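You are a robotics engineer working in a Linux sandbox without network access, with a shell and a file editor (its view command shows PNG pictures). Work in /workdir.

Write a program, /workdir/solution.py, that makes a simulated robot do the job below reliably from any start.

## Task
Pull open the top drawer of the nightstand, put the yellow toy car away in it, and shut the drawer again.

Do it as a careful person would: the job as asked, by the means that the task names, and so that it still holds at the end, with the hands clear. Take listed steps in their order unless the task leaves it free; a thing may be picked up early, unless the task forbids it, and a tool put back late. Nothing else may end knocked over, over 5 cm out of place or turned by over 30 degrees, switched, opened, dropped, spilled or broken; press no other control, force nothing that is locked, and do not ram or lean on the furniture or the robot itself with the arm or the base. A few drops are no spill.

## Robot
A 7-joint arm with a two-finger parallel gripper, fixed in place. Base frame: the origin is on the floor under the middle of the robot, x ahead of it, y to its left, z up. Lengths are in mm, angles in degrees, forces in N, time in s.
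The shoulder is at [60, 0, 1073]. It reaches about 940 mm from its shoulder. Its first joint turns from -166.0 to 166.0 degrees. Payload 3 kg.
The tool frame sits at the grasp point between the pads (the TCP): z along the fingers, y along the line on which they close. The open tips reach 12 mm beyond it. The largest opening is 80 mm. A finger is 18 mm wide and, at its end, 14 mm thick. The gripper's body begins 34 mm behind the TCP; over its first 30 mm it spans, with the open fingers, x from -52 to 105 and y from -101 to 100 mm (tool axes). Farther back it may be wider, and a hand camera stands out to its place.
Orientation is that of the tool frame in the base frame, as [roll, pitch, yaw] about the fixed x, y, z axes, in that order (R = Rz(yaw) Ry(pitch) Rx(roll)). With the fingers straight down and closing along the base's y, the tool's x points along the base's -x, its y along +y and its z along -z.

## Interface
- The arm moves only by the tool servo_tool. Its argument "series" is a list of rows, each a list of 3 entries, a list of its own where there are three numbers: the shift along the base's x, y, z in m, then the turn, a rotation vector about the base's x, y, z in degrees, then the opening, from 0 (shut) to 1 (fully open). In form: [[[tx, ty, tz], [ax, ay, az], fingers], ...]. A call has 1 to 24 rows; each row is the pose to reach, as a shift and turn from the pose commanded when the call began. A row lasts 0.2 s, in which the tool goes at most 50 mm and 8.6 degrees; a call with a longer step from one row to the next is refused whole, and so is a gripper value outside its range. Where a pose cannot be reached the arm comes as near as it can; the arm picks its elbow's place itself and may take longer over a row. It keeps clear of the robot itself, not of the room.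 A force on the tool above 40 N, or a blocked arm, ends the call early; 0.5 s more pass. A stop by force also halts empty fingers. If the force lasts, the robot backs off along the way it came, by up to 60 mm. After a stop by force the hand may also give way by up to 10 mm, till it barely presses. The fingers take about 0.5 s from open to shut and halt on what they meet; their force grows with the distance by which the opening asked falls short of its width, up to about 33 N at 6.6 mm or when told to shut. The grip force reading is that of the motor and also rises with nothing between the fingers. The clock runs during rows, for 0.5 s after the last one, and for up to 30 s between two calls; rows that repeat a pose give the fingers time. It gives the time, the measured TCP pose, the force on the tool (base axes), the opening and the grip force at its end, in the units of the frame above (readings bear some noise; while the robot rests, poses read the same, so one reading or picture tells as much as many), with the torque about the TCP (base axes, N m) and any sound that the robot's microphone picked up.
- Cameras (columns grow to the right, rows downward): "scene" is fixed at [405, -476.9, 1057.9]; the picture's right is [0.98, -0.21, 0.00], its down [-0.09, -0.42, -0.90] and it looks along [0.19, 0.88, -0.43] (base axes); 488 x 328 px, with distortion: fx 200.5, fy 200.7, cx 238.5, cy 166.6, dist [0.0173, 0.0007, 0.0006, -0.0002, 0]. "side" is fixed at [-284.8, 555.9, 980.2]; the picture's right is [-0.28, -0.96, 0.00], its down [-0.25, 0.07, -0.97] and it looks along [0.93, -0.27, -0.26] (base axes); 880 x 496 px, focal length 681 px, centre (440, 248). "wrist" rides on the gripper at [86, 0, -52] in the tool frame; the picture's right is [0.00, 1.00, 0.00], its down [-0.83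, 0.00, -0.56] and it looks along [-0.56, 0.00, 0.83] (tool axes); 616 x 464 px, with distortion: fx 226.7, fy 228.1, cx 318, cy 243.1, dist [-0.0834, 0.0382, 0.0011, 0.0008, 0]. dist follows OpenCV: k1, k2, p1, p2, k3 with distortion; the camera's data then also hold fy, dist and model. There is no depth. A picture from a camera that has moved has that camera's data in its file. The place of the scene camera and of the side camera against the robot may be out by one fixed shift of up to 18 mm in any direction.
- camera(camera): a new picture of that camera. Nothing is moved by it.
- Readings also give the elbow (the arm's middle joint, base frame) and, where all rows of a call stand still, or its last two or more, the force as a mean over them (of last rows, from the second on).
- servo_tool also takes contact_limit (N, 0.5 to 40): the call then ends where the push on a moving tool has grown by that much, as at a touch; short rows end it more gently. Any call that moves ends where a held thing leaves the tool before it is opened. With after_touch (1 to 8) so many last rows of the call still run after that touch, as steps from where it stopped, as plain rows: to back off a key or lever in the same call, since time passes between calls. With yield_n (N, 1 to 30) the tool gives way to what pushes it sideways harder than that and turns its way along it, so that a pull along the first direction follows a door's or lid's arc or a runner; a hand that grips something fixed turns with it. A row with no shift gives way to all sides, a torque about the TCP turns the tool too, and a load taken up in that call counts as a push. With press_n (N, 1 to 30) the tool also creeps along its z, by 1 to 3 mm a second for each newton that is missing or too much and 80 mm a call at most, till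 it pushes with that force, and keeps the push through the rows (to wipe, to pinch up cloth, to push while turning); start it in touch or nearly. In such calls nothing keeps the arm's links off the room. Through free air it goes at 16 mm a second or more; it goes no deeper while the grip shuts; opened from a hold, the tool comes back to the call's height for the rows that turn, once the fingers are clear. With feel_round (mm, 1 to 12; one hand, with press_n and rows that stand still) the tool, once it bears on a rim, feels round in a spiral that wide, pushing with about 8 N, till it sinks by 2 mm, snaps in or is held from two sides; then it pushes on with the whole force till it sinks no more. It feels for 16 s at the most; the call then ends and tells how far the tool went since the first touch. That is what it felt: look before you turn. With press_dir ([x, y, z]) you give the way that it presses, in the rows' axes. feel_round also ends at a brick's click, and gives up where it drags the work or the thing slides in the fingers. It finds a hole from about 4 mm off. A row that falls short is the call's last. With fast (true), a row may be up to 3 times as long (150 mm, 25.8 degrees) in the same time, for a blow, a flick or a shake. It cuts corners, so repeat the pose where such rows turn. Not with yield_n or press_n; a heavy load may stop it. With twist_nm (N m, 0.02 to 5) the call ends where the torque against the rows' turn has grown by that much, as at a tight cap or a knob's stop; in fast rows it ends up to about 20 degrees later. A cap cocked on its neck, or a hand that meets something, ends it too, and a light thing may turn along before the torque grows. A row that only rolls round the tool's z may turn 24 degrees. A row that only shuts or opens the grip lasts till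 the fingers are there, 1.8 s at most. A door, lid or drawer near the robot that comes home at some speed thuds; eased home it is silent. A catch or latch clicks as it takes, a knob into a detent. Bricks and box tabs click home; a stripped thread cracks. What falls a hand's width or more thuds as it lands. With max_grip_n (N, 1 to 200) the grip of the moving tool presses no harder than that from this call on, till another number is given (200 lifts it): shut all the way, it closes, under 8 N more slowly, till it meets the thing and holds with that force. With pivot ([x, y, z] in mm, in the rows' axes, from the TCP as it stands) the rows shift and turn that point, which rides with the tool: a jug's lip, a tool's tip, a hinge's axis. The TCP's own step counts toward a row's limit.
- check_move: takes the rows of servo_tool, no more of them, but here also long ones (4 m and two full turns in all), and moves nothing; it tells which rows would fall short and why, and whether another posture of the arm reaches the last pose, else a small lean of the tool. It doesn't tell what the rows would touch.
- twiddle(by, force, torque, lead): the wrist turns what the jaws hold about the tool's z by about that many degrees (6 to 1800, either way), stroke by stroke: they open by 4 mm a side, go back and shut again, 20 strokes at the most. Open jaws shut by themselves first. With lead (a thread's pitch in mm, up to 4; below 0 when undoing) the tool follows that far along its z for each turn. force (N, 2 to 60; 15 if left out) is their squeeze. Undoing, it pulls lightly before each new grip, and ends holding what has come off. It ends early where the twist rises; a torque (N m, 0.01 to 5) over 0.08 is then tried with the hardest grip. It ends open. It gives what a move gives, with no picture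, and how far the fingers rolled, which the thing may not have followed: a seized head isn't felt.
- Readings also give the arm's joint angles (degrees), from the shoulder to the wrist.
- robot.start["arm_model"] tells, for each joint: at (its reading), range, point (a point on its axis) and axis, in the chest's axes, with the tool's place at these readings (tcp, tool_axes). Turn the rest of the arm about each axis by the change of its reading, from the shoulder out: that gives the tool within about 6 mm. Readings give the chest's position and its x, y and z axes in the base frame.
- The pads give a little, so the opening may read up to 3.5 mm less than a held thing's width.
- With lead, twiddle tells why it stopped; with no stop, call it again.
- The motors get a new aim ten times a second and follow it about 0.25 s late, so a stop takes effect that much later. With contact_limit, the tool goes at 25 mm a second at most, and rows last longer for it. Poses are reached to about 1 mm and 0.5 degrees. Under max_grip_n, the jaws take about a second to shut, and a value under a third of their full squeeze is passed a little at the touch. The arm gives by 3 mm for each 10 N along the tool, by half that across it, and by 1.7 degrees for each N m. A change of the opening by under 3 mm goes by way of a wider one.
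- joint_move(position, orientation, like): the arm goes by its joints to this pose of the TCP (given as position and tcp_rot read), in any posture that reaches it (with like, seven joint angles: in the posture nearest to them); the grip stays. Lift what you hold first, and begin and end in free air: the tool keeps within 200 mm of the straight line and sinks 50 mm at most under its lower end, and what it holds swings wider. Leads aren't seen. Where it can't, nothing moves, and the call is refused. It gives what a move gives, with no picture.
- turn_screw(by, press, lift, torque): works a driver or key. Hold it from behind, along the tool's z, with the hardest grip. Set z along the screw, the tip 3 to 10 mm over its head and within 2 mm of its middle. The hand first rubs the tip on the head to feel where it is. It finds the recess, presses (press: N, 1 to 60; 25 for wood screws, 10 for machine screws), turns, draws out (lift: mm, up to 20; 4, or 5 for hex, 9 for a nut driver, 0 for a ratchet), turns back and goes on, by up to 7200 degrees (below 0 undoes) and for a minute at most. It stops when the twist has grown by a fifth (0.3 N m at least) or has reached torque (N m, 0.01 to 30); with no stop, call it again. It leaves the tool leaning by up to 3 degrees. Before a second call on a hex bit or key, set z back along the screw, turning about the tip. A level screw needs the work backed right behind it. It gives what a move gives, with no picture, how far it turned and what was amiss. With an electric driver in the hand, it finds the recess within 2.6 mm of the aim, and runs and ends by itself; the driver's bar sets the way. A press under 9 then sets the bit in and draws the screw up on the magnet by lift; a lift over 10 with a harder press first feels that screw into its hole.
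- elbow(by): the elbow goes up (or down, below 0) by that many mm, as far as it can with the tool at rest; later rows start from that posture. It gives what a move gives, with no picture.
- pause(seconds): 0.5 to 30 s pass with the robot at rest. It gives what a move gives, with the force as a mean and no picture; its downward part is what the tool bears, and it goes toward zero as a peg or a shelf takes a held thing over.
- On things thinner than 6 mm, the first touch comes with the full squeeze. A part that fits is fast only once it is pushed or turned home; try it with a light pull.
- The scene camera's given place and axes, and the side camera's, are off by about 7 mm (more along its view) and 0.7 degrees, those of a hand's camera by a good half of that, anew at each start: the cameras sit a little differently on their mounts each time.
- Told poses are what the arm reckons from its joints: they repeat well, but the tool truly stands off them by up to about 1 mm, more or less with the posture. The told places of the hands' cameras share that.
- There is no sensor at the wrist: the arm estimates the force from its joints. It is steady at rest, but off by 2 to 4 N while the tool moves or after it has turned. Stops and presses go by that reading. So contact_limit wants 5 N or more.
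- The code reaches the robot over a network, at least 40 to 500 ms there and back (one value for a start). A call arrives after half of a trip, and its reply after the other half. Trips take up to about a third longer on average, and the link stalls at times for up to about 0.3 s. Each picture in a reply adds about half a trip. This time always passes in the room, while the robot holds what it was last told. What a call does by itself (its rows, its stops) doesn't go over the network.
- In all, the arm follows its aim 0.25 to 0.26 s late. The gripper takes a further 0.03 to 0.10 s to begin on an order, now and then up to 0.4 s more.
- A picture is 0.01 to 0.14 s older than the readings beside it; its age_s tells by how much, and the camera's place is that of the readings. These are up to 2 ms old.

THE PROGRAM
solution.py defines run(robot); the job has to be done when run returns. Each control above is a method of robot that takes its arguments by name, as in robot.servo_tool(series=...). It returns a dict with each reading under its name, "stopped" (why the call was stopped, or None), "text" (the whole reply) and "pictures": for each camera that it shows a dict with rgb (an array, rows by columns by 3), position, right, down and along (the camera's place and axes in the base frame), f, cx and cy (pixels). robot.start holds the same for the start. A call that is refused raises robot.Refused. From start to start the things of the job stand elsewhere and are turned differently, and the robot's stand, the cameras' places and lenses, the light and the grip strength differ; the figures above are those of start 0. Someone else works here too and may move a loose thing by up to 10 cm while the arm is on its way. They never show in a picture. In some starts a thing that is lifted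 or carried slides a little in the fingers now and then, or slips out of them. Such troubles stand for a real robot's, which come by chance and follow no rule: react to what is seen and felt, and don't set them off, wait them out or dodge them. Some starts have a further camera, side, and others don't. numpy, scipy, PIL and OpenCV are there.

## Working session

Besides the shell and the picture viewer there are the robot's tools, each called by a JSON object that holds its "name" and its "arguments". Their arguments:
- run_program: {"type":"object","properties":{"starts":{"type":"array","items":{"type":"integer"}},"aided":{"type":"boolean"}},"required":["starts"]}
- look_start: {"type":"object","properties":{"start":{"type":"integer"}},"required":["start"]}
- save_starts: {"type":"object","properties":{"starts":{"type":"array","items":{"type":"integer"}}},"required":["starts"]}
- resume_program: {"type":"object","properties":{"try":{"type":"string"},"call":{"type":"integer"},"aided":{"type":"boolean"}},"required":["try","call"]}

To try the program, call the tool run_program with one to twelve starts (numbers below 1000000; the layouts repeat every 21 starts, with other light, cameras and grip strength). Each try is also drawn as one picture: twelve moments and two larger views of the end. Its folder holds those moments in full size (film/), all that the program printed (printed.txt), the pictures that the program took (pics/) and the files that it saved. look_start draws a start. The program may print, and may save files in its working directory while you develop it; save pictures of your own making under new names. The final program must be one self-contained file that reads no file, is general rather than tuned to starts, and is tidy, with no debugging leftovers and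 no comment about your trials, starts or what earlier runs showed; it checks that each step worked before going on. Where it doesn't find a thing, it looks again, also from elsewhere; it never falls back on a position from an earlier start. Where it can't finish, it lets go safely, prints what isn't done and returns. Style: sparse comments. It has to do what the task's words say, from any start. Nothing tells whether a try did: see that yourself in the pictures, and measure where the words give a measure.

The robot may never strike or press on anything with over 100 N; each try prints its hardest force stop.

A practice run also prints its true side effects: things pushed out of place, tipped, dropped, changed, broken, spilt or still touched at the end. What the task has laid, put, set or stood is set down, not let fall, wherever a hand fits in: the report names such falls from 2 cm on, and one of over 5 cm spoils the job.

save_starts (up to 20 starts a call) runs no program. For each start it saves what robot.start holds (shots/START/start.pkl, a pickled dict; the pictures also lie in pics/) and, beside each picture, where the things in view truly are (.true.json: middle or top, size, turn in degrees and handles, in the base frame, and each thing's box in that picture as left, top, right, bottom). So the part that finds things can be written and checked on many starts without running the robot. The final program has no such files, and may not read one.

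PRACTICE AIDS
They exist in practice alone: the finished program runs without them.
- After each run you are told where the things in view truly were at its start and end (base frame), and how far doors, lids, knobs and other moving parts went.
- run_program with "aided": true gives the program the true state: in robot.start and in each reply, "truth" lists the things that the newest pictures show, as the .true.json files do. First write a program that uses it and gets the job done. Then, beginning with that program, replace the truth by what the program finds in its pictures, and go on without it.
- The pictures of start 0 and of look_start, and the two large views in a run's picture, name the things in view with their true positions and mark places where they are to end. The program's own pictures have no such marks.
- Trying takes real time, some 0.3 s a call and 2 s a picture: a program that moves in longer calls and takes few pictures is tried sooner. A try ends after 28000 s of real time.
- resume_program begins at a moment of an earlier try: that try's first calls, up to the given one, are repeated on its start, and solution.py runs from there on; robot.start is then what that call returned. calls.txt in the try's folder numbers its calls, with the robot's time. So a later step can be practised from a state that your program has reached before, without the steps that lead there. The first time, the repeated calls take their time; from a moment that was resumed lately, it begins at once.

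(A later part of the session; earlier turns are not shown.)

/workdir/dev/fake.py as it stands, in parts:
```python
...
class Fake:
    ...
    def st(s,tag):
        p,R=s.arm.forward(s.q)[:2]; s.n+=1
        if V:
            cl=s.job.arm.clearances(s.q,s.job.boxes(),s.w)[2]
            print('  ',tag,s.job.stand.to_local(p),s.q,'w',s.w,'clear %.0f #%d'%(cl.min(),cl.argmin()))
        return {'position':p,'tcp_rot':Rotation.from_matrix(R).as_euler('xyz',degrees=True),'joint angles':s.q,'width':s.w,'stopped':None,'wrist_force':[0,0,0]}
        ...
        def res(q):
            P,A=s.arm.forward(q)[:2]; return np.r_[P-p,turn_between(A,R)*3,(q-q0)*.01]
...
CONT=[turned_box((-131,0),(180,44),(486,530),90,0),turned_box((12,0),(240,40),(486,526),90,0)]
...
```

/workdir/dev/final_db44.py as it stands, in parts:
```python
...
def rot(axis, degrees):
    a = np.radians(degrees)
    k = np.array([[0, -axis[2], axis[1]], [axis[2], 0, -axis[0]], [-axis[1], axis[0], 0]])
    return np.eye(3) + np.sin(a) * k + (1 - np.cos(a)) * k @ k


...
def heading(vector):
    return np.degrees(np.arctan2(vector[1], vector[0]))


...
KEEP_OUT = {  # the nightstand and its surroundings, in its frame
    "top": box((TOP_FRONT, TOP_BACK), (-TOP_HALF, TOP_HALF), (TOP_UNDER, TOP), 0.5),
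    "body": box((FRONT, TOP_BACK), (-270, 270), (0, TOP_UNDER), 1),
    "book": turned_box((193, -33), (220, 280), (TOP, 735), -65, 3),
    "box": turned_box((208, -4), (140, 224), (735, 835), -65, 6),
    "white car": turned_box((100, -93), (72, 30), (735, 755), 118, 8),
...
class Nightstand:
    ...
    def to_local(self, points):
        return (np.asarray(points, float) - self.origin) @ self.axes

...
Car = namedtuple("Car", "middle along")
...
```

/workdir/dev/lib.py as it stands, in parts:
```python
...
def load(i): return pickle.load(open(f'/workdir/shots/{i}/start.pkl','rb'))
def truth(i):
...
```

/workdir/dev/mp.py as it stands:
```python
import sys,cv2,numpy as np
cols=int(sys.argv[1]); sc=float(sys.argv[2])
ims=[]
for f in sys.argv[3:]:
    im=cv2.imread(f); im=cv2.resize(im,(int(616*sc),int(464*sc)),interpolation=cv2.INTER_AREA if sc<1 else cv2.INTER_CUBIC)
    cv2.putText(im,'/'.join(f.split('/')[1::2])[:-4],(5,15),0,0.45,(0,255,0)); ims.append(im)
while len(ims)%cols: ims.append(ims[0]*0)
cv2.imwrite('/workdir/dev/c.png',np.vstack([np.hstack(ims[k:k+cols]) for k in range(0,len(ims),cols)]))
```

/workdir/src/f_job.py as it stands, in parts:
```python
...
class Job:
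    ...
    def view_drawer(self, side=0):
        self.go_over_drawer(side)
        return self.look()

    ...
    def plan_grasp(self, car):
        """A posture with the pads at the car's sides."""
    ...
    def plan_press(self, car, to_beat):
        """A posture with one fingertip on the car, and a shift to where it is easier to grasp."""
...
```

View /workdir/runs/025_start187/film.png

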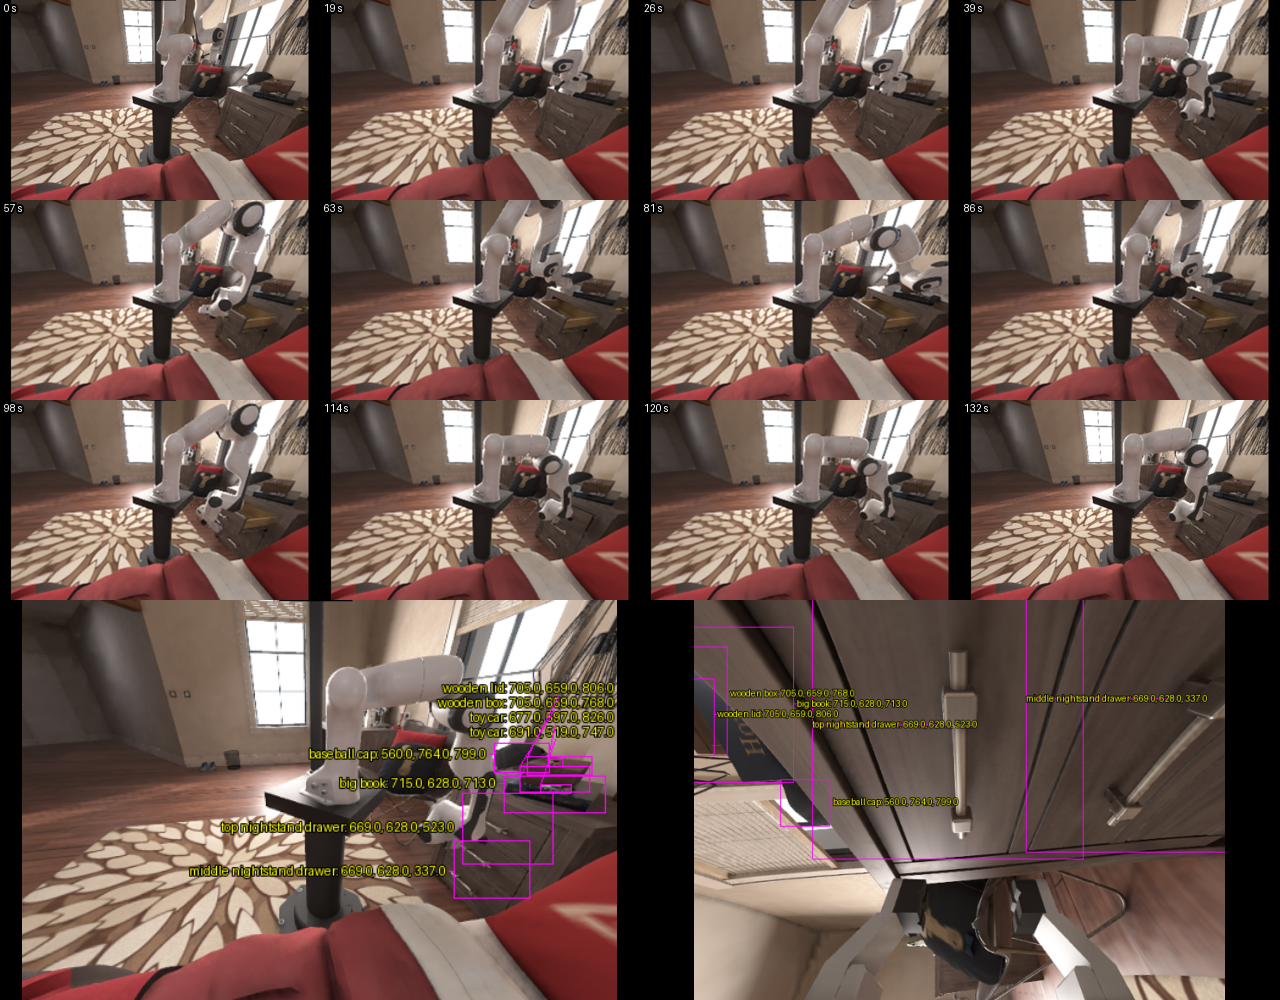

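```bash
cd /workdir; R=runs/025_start187; python3 dev/mp.py 2 1 $R/pics/031_wrist.png $R/pics/033_wrist.png $R/pics/037_wrist.png $R/pics/003_wrist.png; for n in 031 033 037; do python3 -c "
import json;d=json.load(open('$R/pics/${n}_wrist.json'));print({k:d[k] for k in d if k in('position','along','right','down')})"; done; cat src/e_car.py; sed -n 1,105p src/b_room.py
```

```text
{'position': [484.1, 443.5, 866.6], 'right': [0.7127, -0.7015, -0.0029], 'down': [-0.6965, -0.708, 0.1163], 'along': [-0.0836, -0.0808, -0.9932]}
{'position': [756.4, 423.2, 957.0], 'right': [0.5168, -0.8562, 0.001], 'down': [-0.8561, -0.5167, 0.012], 'along': [-0.0098, -0.007, -0.9999]}
{'position': [818.9, 431.5, 832.2], 'right': [0.5929, -0.8053, 0.0063], 'down': [-0.8052, -0.5926, 0.0205], 'along': [-0.0127, -0.0173, -0.9998]}
# ---------------------------------------------------------------- finding the car and room for it

Car = namedtuple("Car", "middle along")


def level_map(picture, stand, u, v, z):
    """Red, green and blue at the level z, one cell a mm; rows run along u and columns along v."""
    us, vs = np.meshgrid(np.arange(*u), np.arange(*v), indexing="ij")
    pixels, depth = project(picture, stand.to_base(np.stack([us, vs, np.full(us.shape, z)], -1)))
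    rgb = cv2.GaussianBlur(picture["rgb"].astype(np.float32), (0, 0), 0.8)
    seen = in_view(picture, pixels, depth)
    return *(cv2.split(cv2.remap(rgb, pixels.astype(np.float32), None, cv2.INTER_LINEAR)) * seen + 5), seen


def blobs(mask, corner, bridge):
    """Middle, direction, size and area of each patch in a map, the largest first."""
    disc = cv2.getStructuringElement(cv2.MORPH_ELLIPSE, (bridge, bridge))
    mask = cv2.morphologyEx(ndimage.binary_opening(mask).astype(np.uint8), cv2.MORPH_CLOSE, disc)
    labels, count = ndimage.label(mask)
    found = []
    for label in range(1, count + 1):
        cells = np.argwhere(labels == label) + corner
        if len(cells) > 80:
            axes = np.linalg.eigh(np.cov(cells.T))[1][:, ::-1]
            low, high = np.percentile(cells @ axes, [0.5, 99.5], axis=0)
            found.append((axes @ (low + high) / 2, axes[:, 0], high - low, len(cells)))
    return sorted(found, key=lambda blob: -blob[3])


def locate_car(picture, stand, u, v, surface):
    z = surface + CAR_HEIGHT / 2
    red, green, blue, seen = level_map(picture, stand, u, v, z)
    if not seen.any():
        return None
    chroma = (green - blue) * (green / red > 0.65 * np.median((green / red)[seen]))
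    yellow = chroma / (green + blue)
    peak, ground = cv2.GaussianBlur(yellow, (0, 0), 2.5).max(), max(np.median(yellow[seen]), 0.12)
    if peak < max(0.35, ground + 0.15):
        return None
    paint = yellow > (peak + ground) / 2
    glare = (chroma > 0.6 * np.median(chroma[paint])) & (ndimage.distance_transform_edt(~paint) < 15)
    for mask in (paint | glare, paint):
        for middle, along, size, area in blobs(mask, (u[0], v[0]), 15):
            if 0.8 * CAR_LENGTH < size[0] < 1.3 * CAR_LENGTH and size[1] < 1.6 * CAR_WIDTH and area > 500:
                return Car(stand.to_base([*middle, z]), stand.axes @ [*along, 0])
    return None


def drawer_contents(picture, stand, u, v):
    """Boxes around all that is bluer or darker than the drawer's wooden floor."""
    _, green, blue, _ = level_map(picture, stand, u, v, DRAWER_FLOOR + 12)
    yellow = cv2.GaussianBlur((green - blue) / (green + blue), (0, 0), 1.5)
    mask = (yellow < np.median(yellow) - 0.11) | (green < 0.6 * cv2.medianBlur(cv2.convertScaleAbs(green), 61))
    return [turned_box(middle, size, (DRAWER_FLOOR, DRAWER_FLOOR + min(size[1], 45)), heading(along), 0)
            for middle, along, size, _ in blobs(mask, (u[0], v[0]), 7)]


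def same_place(car, other, tolerance):
    return np.linalg.norm(car.middle - other.middle) < tolerance and abs(car.along @ other.along) > 0.99


def car_spheres(car):
    radius = CAR_HEIGHT / 2
    across = np.cross(Z, car.along) * (CAR_WIDTH / 2 - radius)
    along = car.along * (CAR_LENGTH / 2 - radius + 2)
    return np.array([[*(car.middle + a * along + b * across), radius] for a in np.linspace(-1, 1, 5) for b in (-1, 1)])


# ---------------------------------------------------------------- room and clearances

def box(u, v, z, margin):
    return [np.mean(u), np.mean(v), np.mean(z), np.ptp(u) / 2, np.ptp(v) / 2, np.ptp(z) / 2, 0, margin]


def turned_box(middle, size, z, yaw, margin):
    return [*middle[:2], np.mean(z), size[0] / 2, size[1] / 2, np.ptp(z) / 2, yaw, margin]


def shifted(boxes, shift):
    return boxes + np.r_[shift, np.zeros(5)]


ROBOT_STAND = [box((-190, 165), (-120, 225), (678, 742), 10), box((-100, 135), (-95, 95), (0, 1000), 10)]
KEEP_OUT = {  # the nightstand and its surroundings, in its frame
    "top": box((TOP_FRONT, TOP_BACK), (-TOP_HALF, TOP_HALF), (TOP_UNDER, TOP), 0.5),
    "body": box((FRONT, TOP_BACK), (-270, 270), (0, TOP_UNDER), 1),
    "book": turned_box((193, -33), (220, 280), (TOP, 735), -65, 3),
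    "box": turned_box((208, -4), (140, 224), (735, 835), -65, 6),
    "white car": turned_box((100, -93), (72, 30), (735, 755), 118, 8),
    "cap": box((50, 320), (70, 290), (TOP, 880), 10),
    "clock": box((338, 395), (-265, -120), (TOP, 890), 8),
    "lamp": box((204, 224), (39, 59), (1135, 2000), 170),
    "wall": box((380, 900), (-2000, 2000), (0, 2000), 10),
    "bed": box((-1700, 400), (-1500, -385), (0, 680), 15),
    "pillows": box((-1700, 400), (-1500, -435), (0, 920), 15),
    "cushion": box((-400, 100), (-1500, -560), (0, 1000), 15),
    "chair": box((-350, 400), (390, 1200), (0, 1000), 15),
}


def box_distances(points, boxes):
    d = points[:, None] - boxes[:, :3]
    c, s = np.cos(np.radians(boxes[:, 6])), np.sin(np.radians(boxes[:, 6]))
    local = np.stack([c * d[..., 0] + s * d[..., 1], c * d[..., 1] - s * d[..., 0], d[..., 2]], -1)
    out = np.abs(local) - boxes[:, 3:6]
    return np.linalg.norm(np.maximum(out, 0), axis=-1) + np.minimum(out.max(-1), 0) - boxes[:, 7]


class Nightstand:
    def __init__(self, x, y, yaw):
        self.origin = np.array([x, y, 0.0])
        self.yaw = yaw
        self.axes = rot(Z, yaw)
        self.inward = self.axes[:, 0]

    def to_base(self, points):
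        return np.asarray(points, float) @ self.axes.T + self.origin

    def to_local(self, points):
        return (np.asarray(points, float) - self.origin) @ self.axes

    def moved(self, u, v, turn):
        return Nightstand(*self.to_base([u, v, 0])[:2], self.yaw + turn)

    def handle(self, out):
        return self.to_base([-out, 0, BAR_HEIGHTS[0]])

    def obstacles(self, out, contents=(), with_handle=True):
        """Boxes in the base frame, with the drawer pulled out by `out`."""
        face, height = FRONT - out, GAP_HEIGHTS[1::-1]
        boxes = [
            *KEEP_OUT.values(), *contents,
            box((face, face + FRONT_THICKNESS), (-DRAWER_HALF, DRAWER_HALF), height, 5),
            box((face, FRONT), (-DRAWER_HALF, -INSIDE_HALF), (height[0], SIDE_HEIGHT), 5),
            box((face, FRONT), (INSIDE_HALF, DRAWER_HALF), (height[0], SIDE_HEIGHT), 5),
            box((-10, FRONT), (-85, 85), (0, BAR_HEIGHTS[1] + 10), 8),
        ]
        if with_handle:
            boxes.append(box((-out - 10, face), (-85, 85), (BAR_HEIGHTS[0] - 10, BAR_HEIGHTS[0] + 10), 3))
        boxes = np.array(boxes, float)
        boxes[:, :3] = self.to_base(boxes[:, :3])
        boxes[:, 6] += self.yaw
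        return np.vstack([boxes, ROBOT_STAND])


def hand_spheres():
    """Spheres (x, y, z, radius) in the tool frame, and how each moves with the opening."""
    body = [(x, y, -40, 6.5) for x in (-12, 12) for y in np.linspace(-94, 94, 31)]
    body += [(0, y, z, 24) for y in np.linspace(-77, 77, 11) for z in (-58, -82)]
    body += [(x, y, z, 12) for x in (-11, 11) for y in (-89, 89) for z in (-56, -74, -92)]
    body += [(-47, y, z, 6) for y in (-10, 0, 10) for z in (-48, -60, -72)]
    body += [(90, 0, -63, 20), (60, 0, -80, 12), (0, 62, -122, 34), (0, -62, -122, 34)]
    body += [(0, 0, -130, 48), (0, 0, -165, 50), (0, 0, -200, 52), (0, 0, -240, 56)]
    finger = [(x, y, z, 3.3) for x in (-6, 6) for y in (3, 11) for z in (0, 9)]
    finger += [(x, y, z, 5) for x in (-6, 6) for y, z in ((13, -10), (20, -24))]
    fingers = [(x, side * y, z, r) for side in (-1, 1) for x, y, z, r in finger]
    spheres = np.array(body + fingers, float)
    spread = np.zeros_like(spheres)
    spread[len(body):, 1] = np.sign(spheres[len(body):, 1]) / 2
    return spheres, spread


def fingertip(tcp, axes, side):
    """Where one finger of the wide open hand would touch a level surface."""
    corners = np.array([(x, side * (MAX_OPENING / 2 + y), 11.5) for x in (-8, 8) for y in (1, 13)]) @ axes.T
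    return tcp + np.average(corners, axis=0, weights=np.exp(corners[:, 2].min() - corners[:, 2]))


HAND, HAND_SPREAD = hand_spheres()
# back along the forearm from the wrist, sideways along the sixth axis, radius
FOREARM = np.array([(0, 0, 58), (0, 78, 54), (90, 85, 42), (160, 55, 48), (230, 0, 60), (330, 0, 66)], float)
```

View /workdir/dev/c.png

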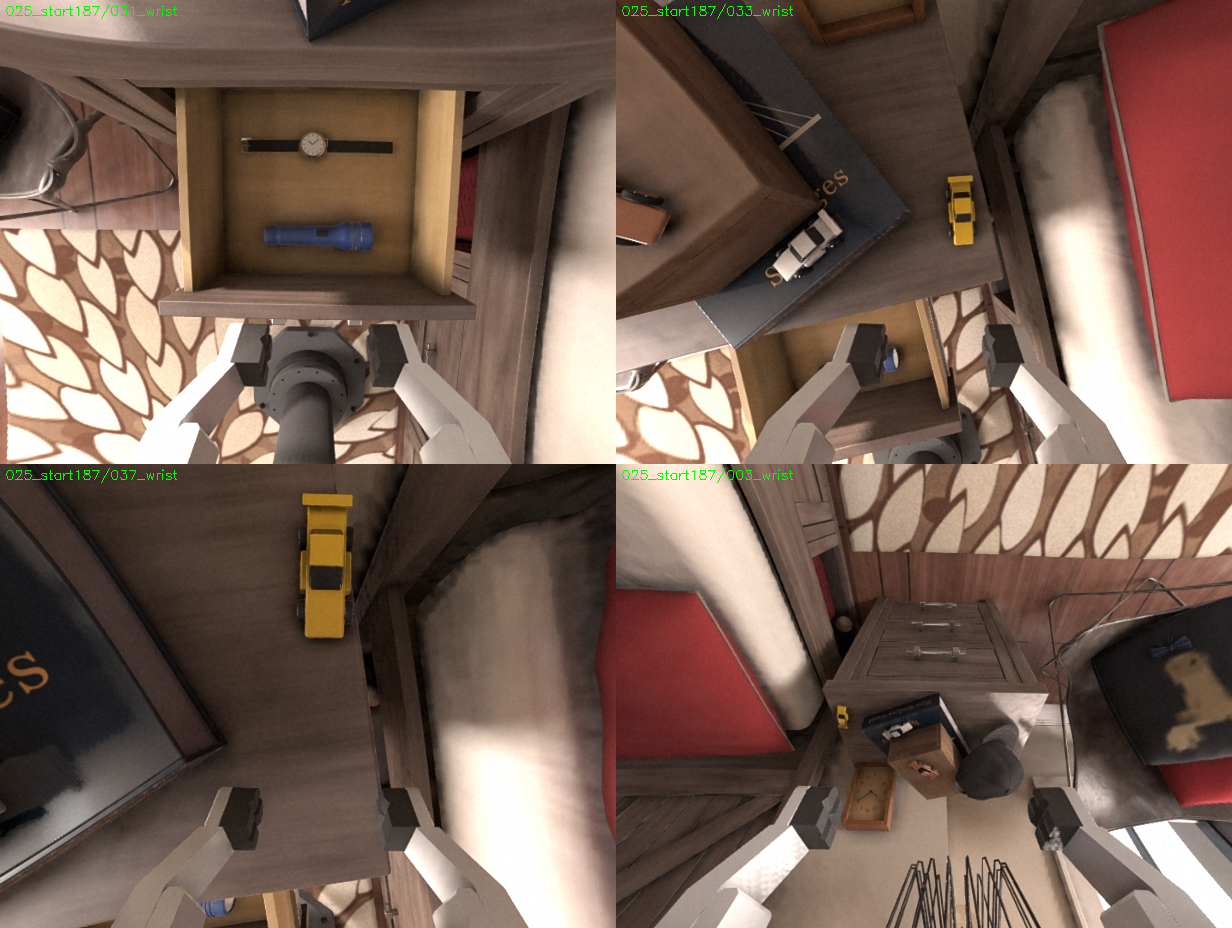

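```bash
cd /workdir; cat dev/g1.py; echo ------; cat dev/far2.py; echo -----; cat dev/res.sh; ls dev shots | head -120
```

```text
import sys; sys.path.insert(0,'dev')
from fake import *
np.set_printoptions(precision=1)
def setup(sh,yaw=0):
    r=Fake(0); j=r.job=Job(r); a=j.arm; o=a.shoulder-rot(Z,yaw)@[*sh,0]; j.stand=Nightstand(o[0],o[1],yaw); j.out=244; j.contents=CONT; j.look=lambda:None; r.hold=26
    r.q=np.array([heading(j.stand.origin-a.shoulder),-18,0,140,0,48,0.]); a.state=r.st('x'); j.view_drawer()
    return r,j,a,j.stand
CASES=[((-696,-21),168,[(143,-244),(85,-228),(61,-190),(61,-175)]),((-613,286),146,[(76,-227),(59,-185),(66,-172),(59,-159)]),((-764,-14),65,[(75,-235),(51,-180),(51,-165)]),((-764,-64),68,[(62,-237),(51,-193),(49,-163),(50,-148)]),((-714,21),136,[(80,-222),(58,-183)]),((-714,121),83,[(83,-245),(45,-198),(46,-138)])]
if __name__=='__main__':
  for sh,ang,ps in CASES:
    r,j,a,st=setup(sh)
    keep=[]; old=j.reach_for
    def rf(res,car):
        q,s=old(res,car); keep[:]=[res(q)]; return q,s
    j.reach_for=rf
    for p in ps:
        car=Car(st.to_base([*p,701]),rot(Z,ang)@X); q,s=j.plan_grasp(car); tcp,axes,cl=a.clearances(q,j.boxes(),48)
        print(sh,ang,p,'r %.0f'%np.hypot(*(car.middle-a.shoulder)[:2]),'s %.1f'%s,keep[0][:6],'cl %.1f#%d'%(cl.min(),cl.argmin()),q.round(),np.abs(keep[0]).argmax())
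------
import sys; sys.path.insert(0,'dev')
from fake import *
def quick(i,d):
    h,yaw,c=lib.truth(i); r=Fake(i); j=r.job=Job(r); a=j.arm; j.stand=st=Nightstand(h[0],h[1],np.degrees(yaw)); j.out=244; j.contents=CONT; r.hold=26
    m=np.array([*c['centre'][:2],701.]); al=rot(Z,c['yaw'])@X; al=al*np.sign(al@(m-a.shoulder))
    car=[Car(m+al*d,al)]; loc=st.to_local(car[0].middle); R=np.hypot(*(car[0].middle-a.shoulder)[:2])
    if loc[1]<-272 or loc[0]<25: return
    b=car_spheres(car[0])
    if (box_distances(b[:,:3],j.boxes()[2:3])[:,0]-b[:,3]).min()<-3: return
    j.look=lambda:None; j.car_on_top=lambda p:car[0]; out=[]
    def draw(tcp,axes,sl):
        c=car[0]; a.move(tcp,axes); a.shift(sl); a.shift(Z*HOVER-axes[:,0]*20); car[0]=Car(c.middle+sl,c.along); out.append(f'{st.to_local(car[0].middle)[:2]}')
    j.draw_nearer=draw
    r.q=np.array([heading(st.origin-a.shoulder),-18,0,140,0,48,0.]); a.state=r.st('x'); t=time.time()
    try: j.view_drawer(); j.pick_car(); j.put_down(); out.append('ok')
    except Failed as e: out.append('FAILED '+str(e))
    print(i,d,'r %.0f'%R,loc[:2],' '.join(out),'%.0fs'%(time.time()-t),flush=True)
if __name__=='__main__':
    for i in range(int(sys.argv[1]),21,2):
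        for d in (40,58,76,94): quick(i,d)
-----
#!/bin/bash
# res.sh runfolder out 'python body'
cd /workdir
cat src/[a-f]_*.py dev/hook.py dev/spy.py > solution.py
python3 - "$@" >> solution.py <<'P'
import sys,pickle
o,y,m=pickle.load(open(f'runs/{sys.argv[1]}/fit.pkl','rb'))
print(f'''
def run(robot):
    np.set_printoptions(legacy='1.25')
    j=Job(Spy(robot)); a=j.arm; j.stand=Nightstand({o[0]},{o[1]},{y}); j.mount=np.array({m.tolist()}); j.out={sys.argv[2]}; a.opening=round(a.width)
    {sys.argv[3]}
''')
P
python3 -m py_compile solution.py
dev:
ba.py
base.py
body.py
build.sh
c.png
c2.png
coarse.py
col.py
crop.py
d1.py
d2.py
dist.py
e1.py
e2.py
e3.py
e4.py
e5.py
e6.py
ed.py
ev.sh
f1.py
f2.py
fake.py
far.py
far2.py
final_db44.py
g1.py
g2.py
hook.py
kin.py
lamp.py
lg.sh
lib.py
m_scene.png
m_side.png
m_wrist.png
mont.py
moves.py
mp.py
o1.py
o2.py
o3.py
o4.py
plate.py
reach.py
reach2.py
res.sh
rnd.py
spy.py
src_bak1
summ.py
t1.py
v1.py
v2.py
v3.py
v4.py
y1.py
y2.py

shots:
0
1
10
11
12
13
14
15
16
17
18
19
2
20
21
22
23
24
25
26
27
28
29
3
30
31
32
33
34
35
36
37
38
39
4
5
6
7
8
9
```

```bash
cd /workdir; sed -n 1,40p dev/fake.py; cat > dev/g3.py <<'E'
import sys; sys.path.insert(0,'dev')
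from fake import *
np.set_printoptions(precision=1,suppress=True,linewidth=200)
i=19
h,yaw,c=lib.truth(i); r=Fake(i); j=r.job=Job(r); a=j.arm; j.stand=st=Nightstand(h[0],h[1],np.degrees(yaw)); j.out=244; j.contents=CONT; r.hold=26
j.look=lambda:None
r.q=np.array([heading(st.origin-a.shoulder),-18,0,140,0,48,0.]); a.state=r.st('x'); j.view_drawer()
print(h,a.low,a.high)
al=rot(Z,-144)@X
for back in (0,10,20,30):
    car=Car(np.array([880,470,701.])+al*back,al)
    print('back',back,'local',st.to_local(car.middle),'r',np.hypot(*(car.middle-a.shoulder)[:2]).round())
    old=Job.reach_for
    def rf(res,car):
        q,s=old(j,res,car); v=res(q); print('   s %.1f'%s,v[:6],'arg',np.abs(v).argmax(),q.round()); return q,s
    j.reach_for=rf
    q,s=j.plan_grasp(car); p=j.plan_press(car,s); print('  press',p)
print(list(KEEP_OUT))
E
OMP_NUM_THREADS=1 python3 dev/g3.py
```

```text
import glob,pickle,sys,time
sys.path.insert(0,'dev')
import lib
exec(''.join(open(f).read() for f in sorted(glob.glob('src/[a-f]_*.py'))))
np.set_printoptions(precision=0,suppress=True,linewidth=200)
V='-v' in sys.argv
class Fake:
    def __init__(s,i):
        s.start=lib.load(i); s.arm=Arm(s); s.q=s.arm.joints; s.w=80; s.n=0; s.job=None; s.hold=10
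    def st(s,tag):
        p,R=s.arm.forward(s.q)[:2]; s.n+=1
        if V:
            cl=s.job.arm.clearances(s.q,s.job.boxes(),s.w)[2]
            print('  ',tag,s.job.stand.to_local(p),s.q,'w',s.w,'clear %.0f #%d'%(cl.min(),cl.argmin()))
        return {'position':p,'tcp_rot':Rotation.from_matrix(R).as_euler('xyz',degrees=True),'joint angles':s.q,'width':s.w,'stopped':None,'wrist_force':[0,0,0]}
    def joint_move(s,position,orientation,like): s.q=np.array(like); return s.st('joint')
    def servo_tool(s,series,**k):
        p,R=s.arm.forward(s.q)[:2]; t,a,w=series[-1]; p=p+np.array(t)*1000; R=Rotation.from_rotvec(a,degrees=True).as_matrix()@R; q0=s.q
        def res(q):
            P,A=s.arm.forward(q)[:2]; return np.r_[P-p,turn_between(A,R)*3,(q-q0)*.01]
        s.q=s.arm.solve(res,[q0])[0]; s.w=max(w*80,s.hold)
        if np.abs(res(s.q)[:6]).max()>1: print('   SHORT',res(s.q)[:6])
        return s.st('servo')
CONT=[turned_box((-131,0),(180,44),(486,530),90,0),turned_box((12,0),(240,40),(486,526),90,0)]
def trial(i,carpos=None):
    h,yaw,c=lib.truth(i); r=Fake(i); j=r.job=Job(r); a=j.arm; j.stand=st=Nightstand(h[0],h[1],np.degrees(yaw))
    car=[Car(np.array([*c['centre'][:2],701.]),rot(Z,c['yaw'])@X)]
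    if carpos is not None: car=[Car(st.to_base([*carpos[:2],701]),rot(Z,st.yaw+carpos[2])@X)]
    j.look=lambda:None; j.refine=lambda:1; j.car_on_top=lambda p:car[0]
    out=[]
    def draw(tcp,axes,sl):
        c=car[0]; out.append(f'press r {np.hypot(*(c.middle-a.shoulder)[:2]):.0f} roll {asin(axes[2,1]):.0f}'); a.move(tcp,axes); a.shift(sl); cl=a.clearances(a.joints,j.boxes(),80)[2]; a.shift(Z*HOVER-axes[:,0]*20); car[0]=Car(c.middle+sl,c.along)
        out.append(f'drag>{st.to_local(car[0].middle)[:2]} cl {cl.min():.0f}#{cl.argmin()}')
    j.draw_nearer=draw
    t=time.time()
    try:
        j.go((-180,-70,770),15,80); j.open_drawer(); j.view_drawer(); j.contents=CONT; r.hold=26
        j.pick_car(); up=a.axes[2]; out.append(f'grasp pitch {90-asin(up[0]):.0f} q {a.joints} c {j.plan_grasp(car[0])[1]:.1f}')
        path,tcp,axes=j.plan_carry(); out.append(f'place {st.to_local(tcp)} az {heading(axes[:,0])-st.yaw:.0f} tilt {90-asin((axes@up)[2]):.0f} q {path[-1]}')
        j.put_down(); j.view_drawer(); r.hold=10; j.shut_drawer()
[555. 514. 542.] [-164.  -99. -164.    6. -164.  -33. -209.] [164.  99. 164. 174. 164. 179. 119.]
back 0 local [ 198.7 -260.9  701. ] r 945.0
   s 18.1 [-3.4 -0.5  3.5 18.1 -0.5  1.9] arg 3 [ 21.  98.  33.  30.  19.   8. 118.]
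   s 31.4 [-31.4 -18.1  14.6  -3.6   1.5   0.1] arg 0 [ 39.  98. -36.  29. -14.  19. -80.]
   s 30.8 [-28.6 -17.5  30.8   4.7  -1.7   4.7] arg 2 [31. 92. -4. 28. -0. 28. 91.]
   s 18.6 [-18.6 -10.7   9.   -2.5   2.    0. ] arg 0 [ 40.  98. -40.  29. -17.  19. -83.]
   s 19.2 [-19.2 -17.2  13.7   2.2   1.8   1.9] arg 0 [15. 98. 43. 29.  8. 32. 82.]
   s 11.7 [-11.7  -7.3   6.8  -2.3   2.    0. ] arg 0 [ 40.  98. -39.  30. -15.  19. -87.]
   s 14.6 [-14.6 -13.6   9.2   1.5   2.2   1.1] arg 0 [14. 98. 45. 29. 14. 34. 81.]
  press None
back 10 local [ 188.8 -259.4  701. ] r 935.0
   s 15.7 [-3.2 -0.5  3.5 15.7 -0.4  1.7] arg 3 [ 21.  98.  33.  30.  19.   7. 118.]
   s 24.1 [-24.1 -14.   11.8  -3.6   1.2   0.3] arg 0 [ 37.  96. -28.  29. -13.  19. -89.]
   s 23.0 [-23.  -19.   17.8   3.4   1.1   2.6] arg 0 [18. 96. 36. 28.  3. 30. 83.]
   s 11.3 [-11.3  -6.6   5.6  -2.3   2.1   0. ] arg 0 [ 41.  98. -41.  30. -17.  19. -83.]
   s 13.6 [-13.6 -12.6   9.2   1.8   2.1   1.2] arg 0 [14. 98. 45. 30. 11. 33. 81.]
   s 4.7 [-4.7 -3.8  3.3 -2.4  1.8  0. ] arg 0 [ 40.  98. -39.  31.  -6.  17. -95.]
   s 8.3 [-8.3 -6.7  6.8  2.8 -3.5  1. ] arg 0 [ 31.  92. -11.  32.  -9.  22.  65.]
  press None
back 20 local [ 178.9 -257.8  701. ] r 925.0
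   s 13.3 [-3.2 -0.5  3.5 13.3 -0.3  1.5] arg 3 [ 22.  97.  30.  31.  24.   8. 117.]
   s 16.6 [-16.6  -9.5   7.7  -3.1   1.7   0.1] arg 0 [ 40.  98. -39.  29. -10.  19. -86.]
   s 21.9 [-21.9 -15.2  11.9  -1.6   1.9   0. ] arg 0 [  15.   98.   51.   34.  -25.   16. -208.]
   s 4.2 [-4.2 -2.7  2.6 -2.3  1.9  0. ] arg 0 [ 41.  98. -40.  32. -10.  18. -91.]
   s 6.0 [-5.9 -5.3  6.   3.2 -3.5  1.1] arg 2 [ 31.  95. -10.  28.  -8.  21.  64.]
   s 2.1 [-0.8 -0.6  0.6 -2.1  1.5  0. ] arg 3 [ 38.  93. -26.  36. -16.  18. -99.]
   s 3.7 [-3.2 -2.8  3.7  2.3 -3.5  0.9] arg 2 [ 30.  91.  -6.  33. -18.  25.  67.]
   s 3.1 [-1.1 -0.4  3.1  1.2  0.   0.2] arg 2 [ 33.  90.  -2.  38.  61.   8. 117.]
   s 6.9 [-2.6 -0.7  3.2  6.9 -0.1  0.8] arg 3 [ 33.  94.  -5.  31.  68.  14. 111.]
  press Press(joints=array([ 37.9,  92.9, -26.4,  36.2, -16. ,  18.3, -98.8]), slide=array([-46.6, -37.8,   0. ]))
back 30 local [ 169.1 -256.2  701. ] r 915.0
   s 11.2 [-2.8 -0.4  3.3 11.2 -0.3  1.2] arg 3 [ 27.  96.  13.  30.  42.  10. 116.]
   s 9.4 [-9.4 -5.3  4.4 -2.8  1.8  0.1] arg 0 [ 40.  98. -39.  30. -15.  18. -83.]
   s 11.7 [-11.7 -10.5   8.7   2.4   1.7   1.2] arg 0 [15. 97. 42. 30.  6. 32. 82.]
   s 1.8 [-0.8 -0.5  0.4 -1.8  1.6  0. ] arg 3 [ 36.  91. -21.  36. -27.  20. -96.]
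   s 7.8 [-7.8 -6.1  3.7 -3.1  1.6  0. ] arg 0 [  22.   92.   30.   37.   12.   10. -208.]
   s 1.6 [-0.8 -0.2  1.6  1.4  0.1  0.1] arg 2 [  22.   84.   13.   48.   -9.   18. -191.]
   s 5.2 [-2.2 -0.8  3.   5.2  0.   0.7] arg 3 [ 31.  90.   1.  37.  55.  11. 118.]
  press Press(joints=array([ 35.8,  91.3, -20.9,  36.3, -27.3,  19.6, -95.8]), slide=array([-48.5, -35.3,   0. ]))
['top', 'body', 'book', 'box', 'white car', 'cap', 'clock', 'lamp', 'wall', 'bed', 'pillows', 'cushion', 'chair']
```

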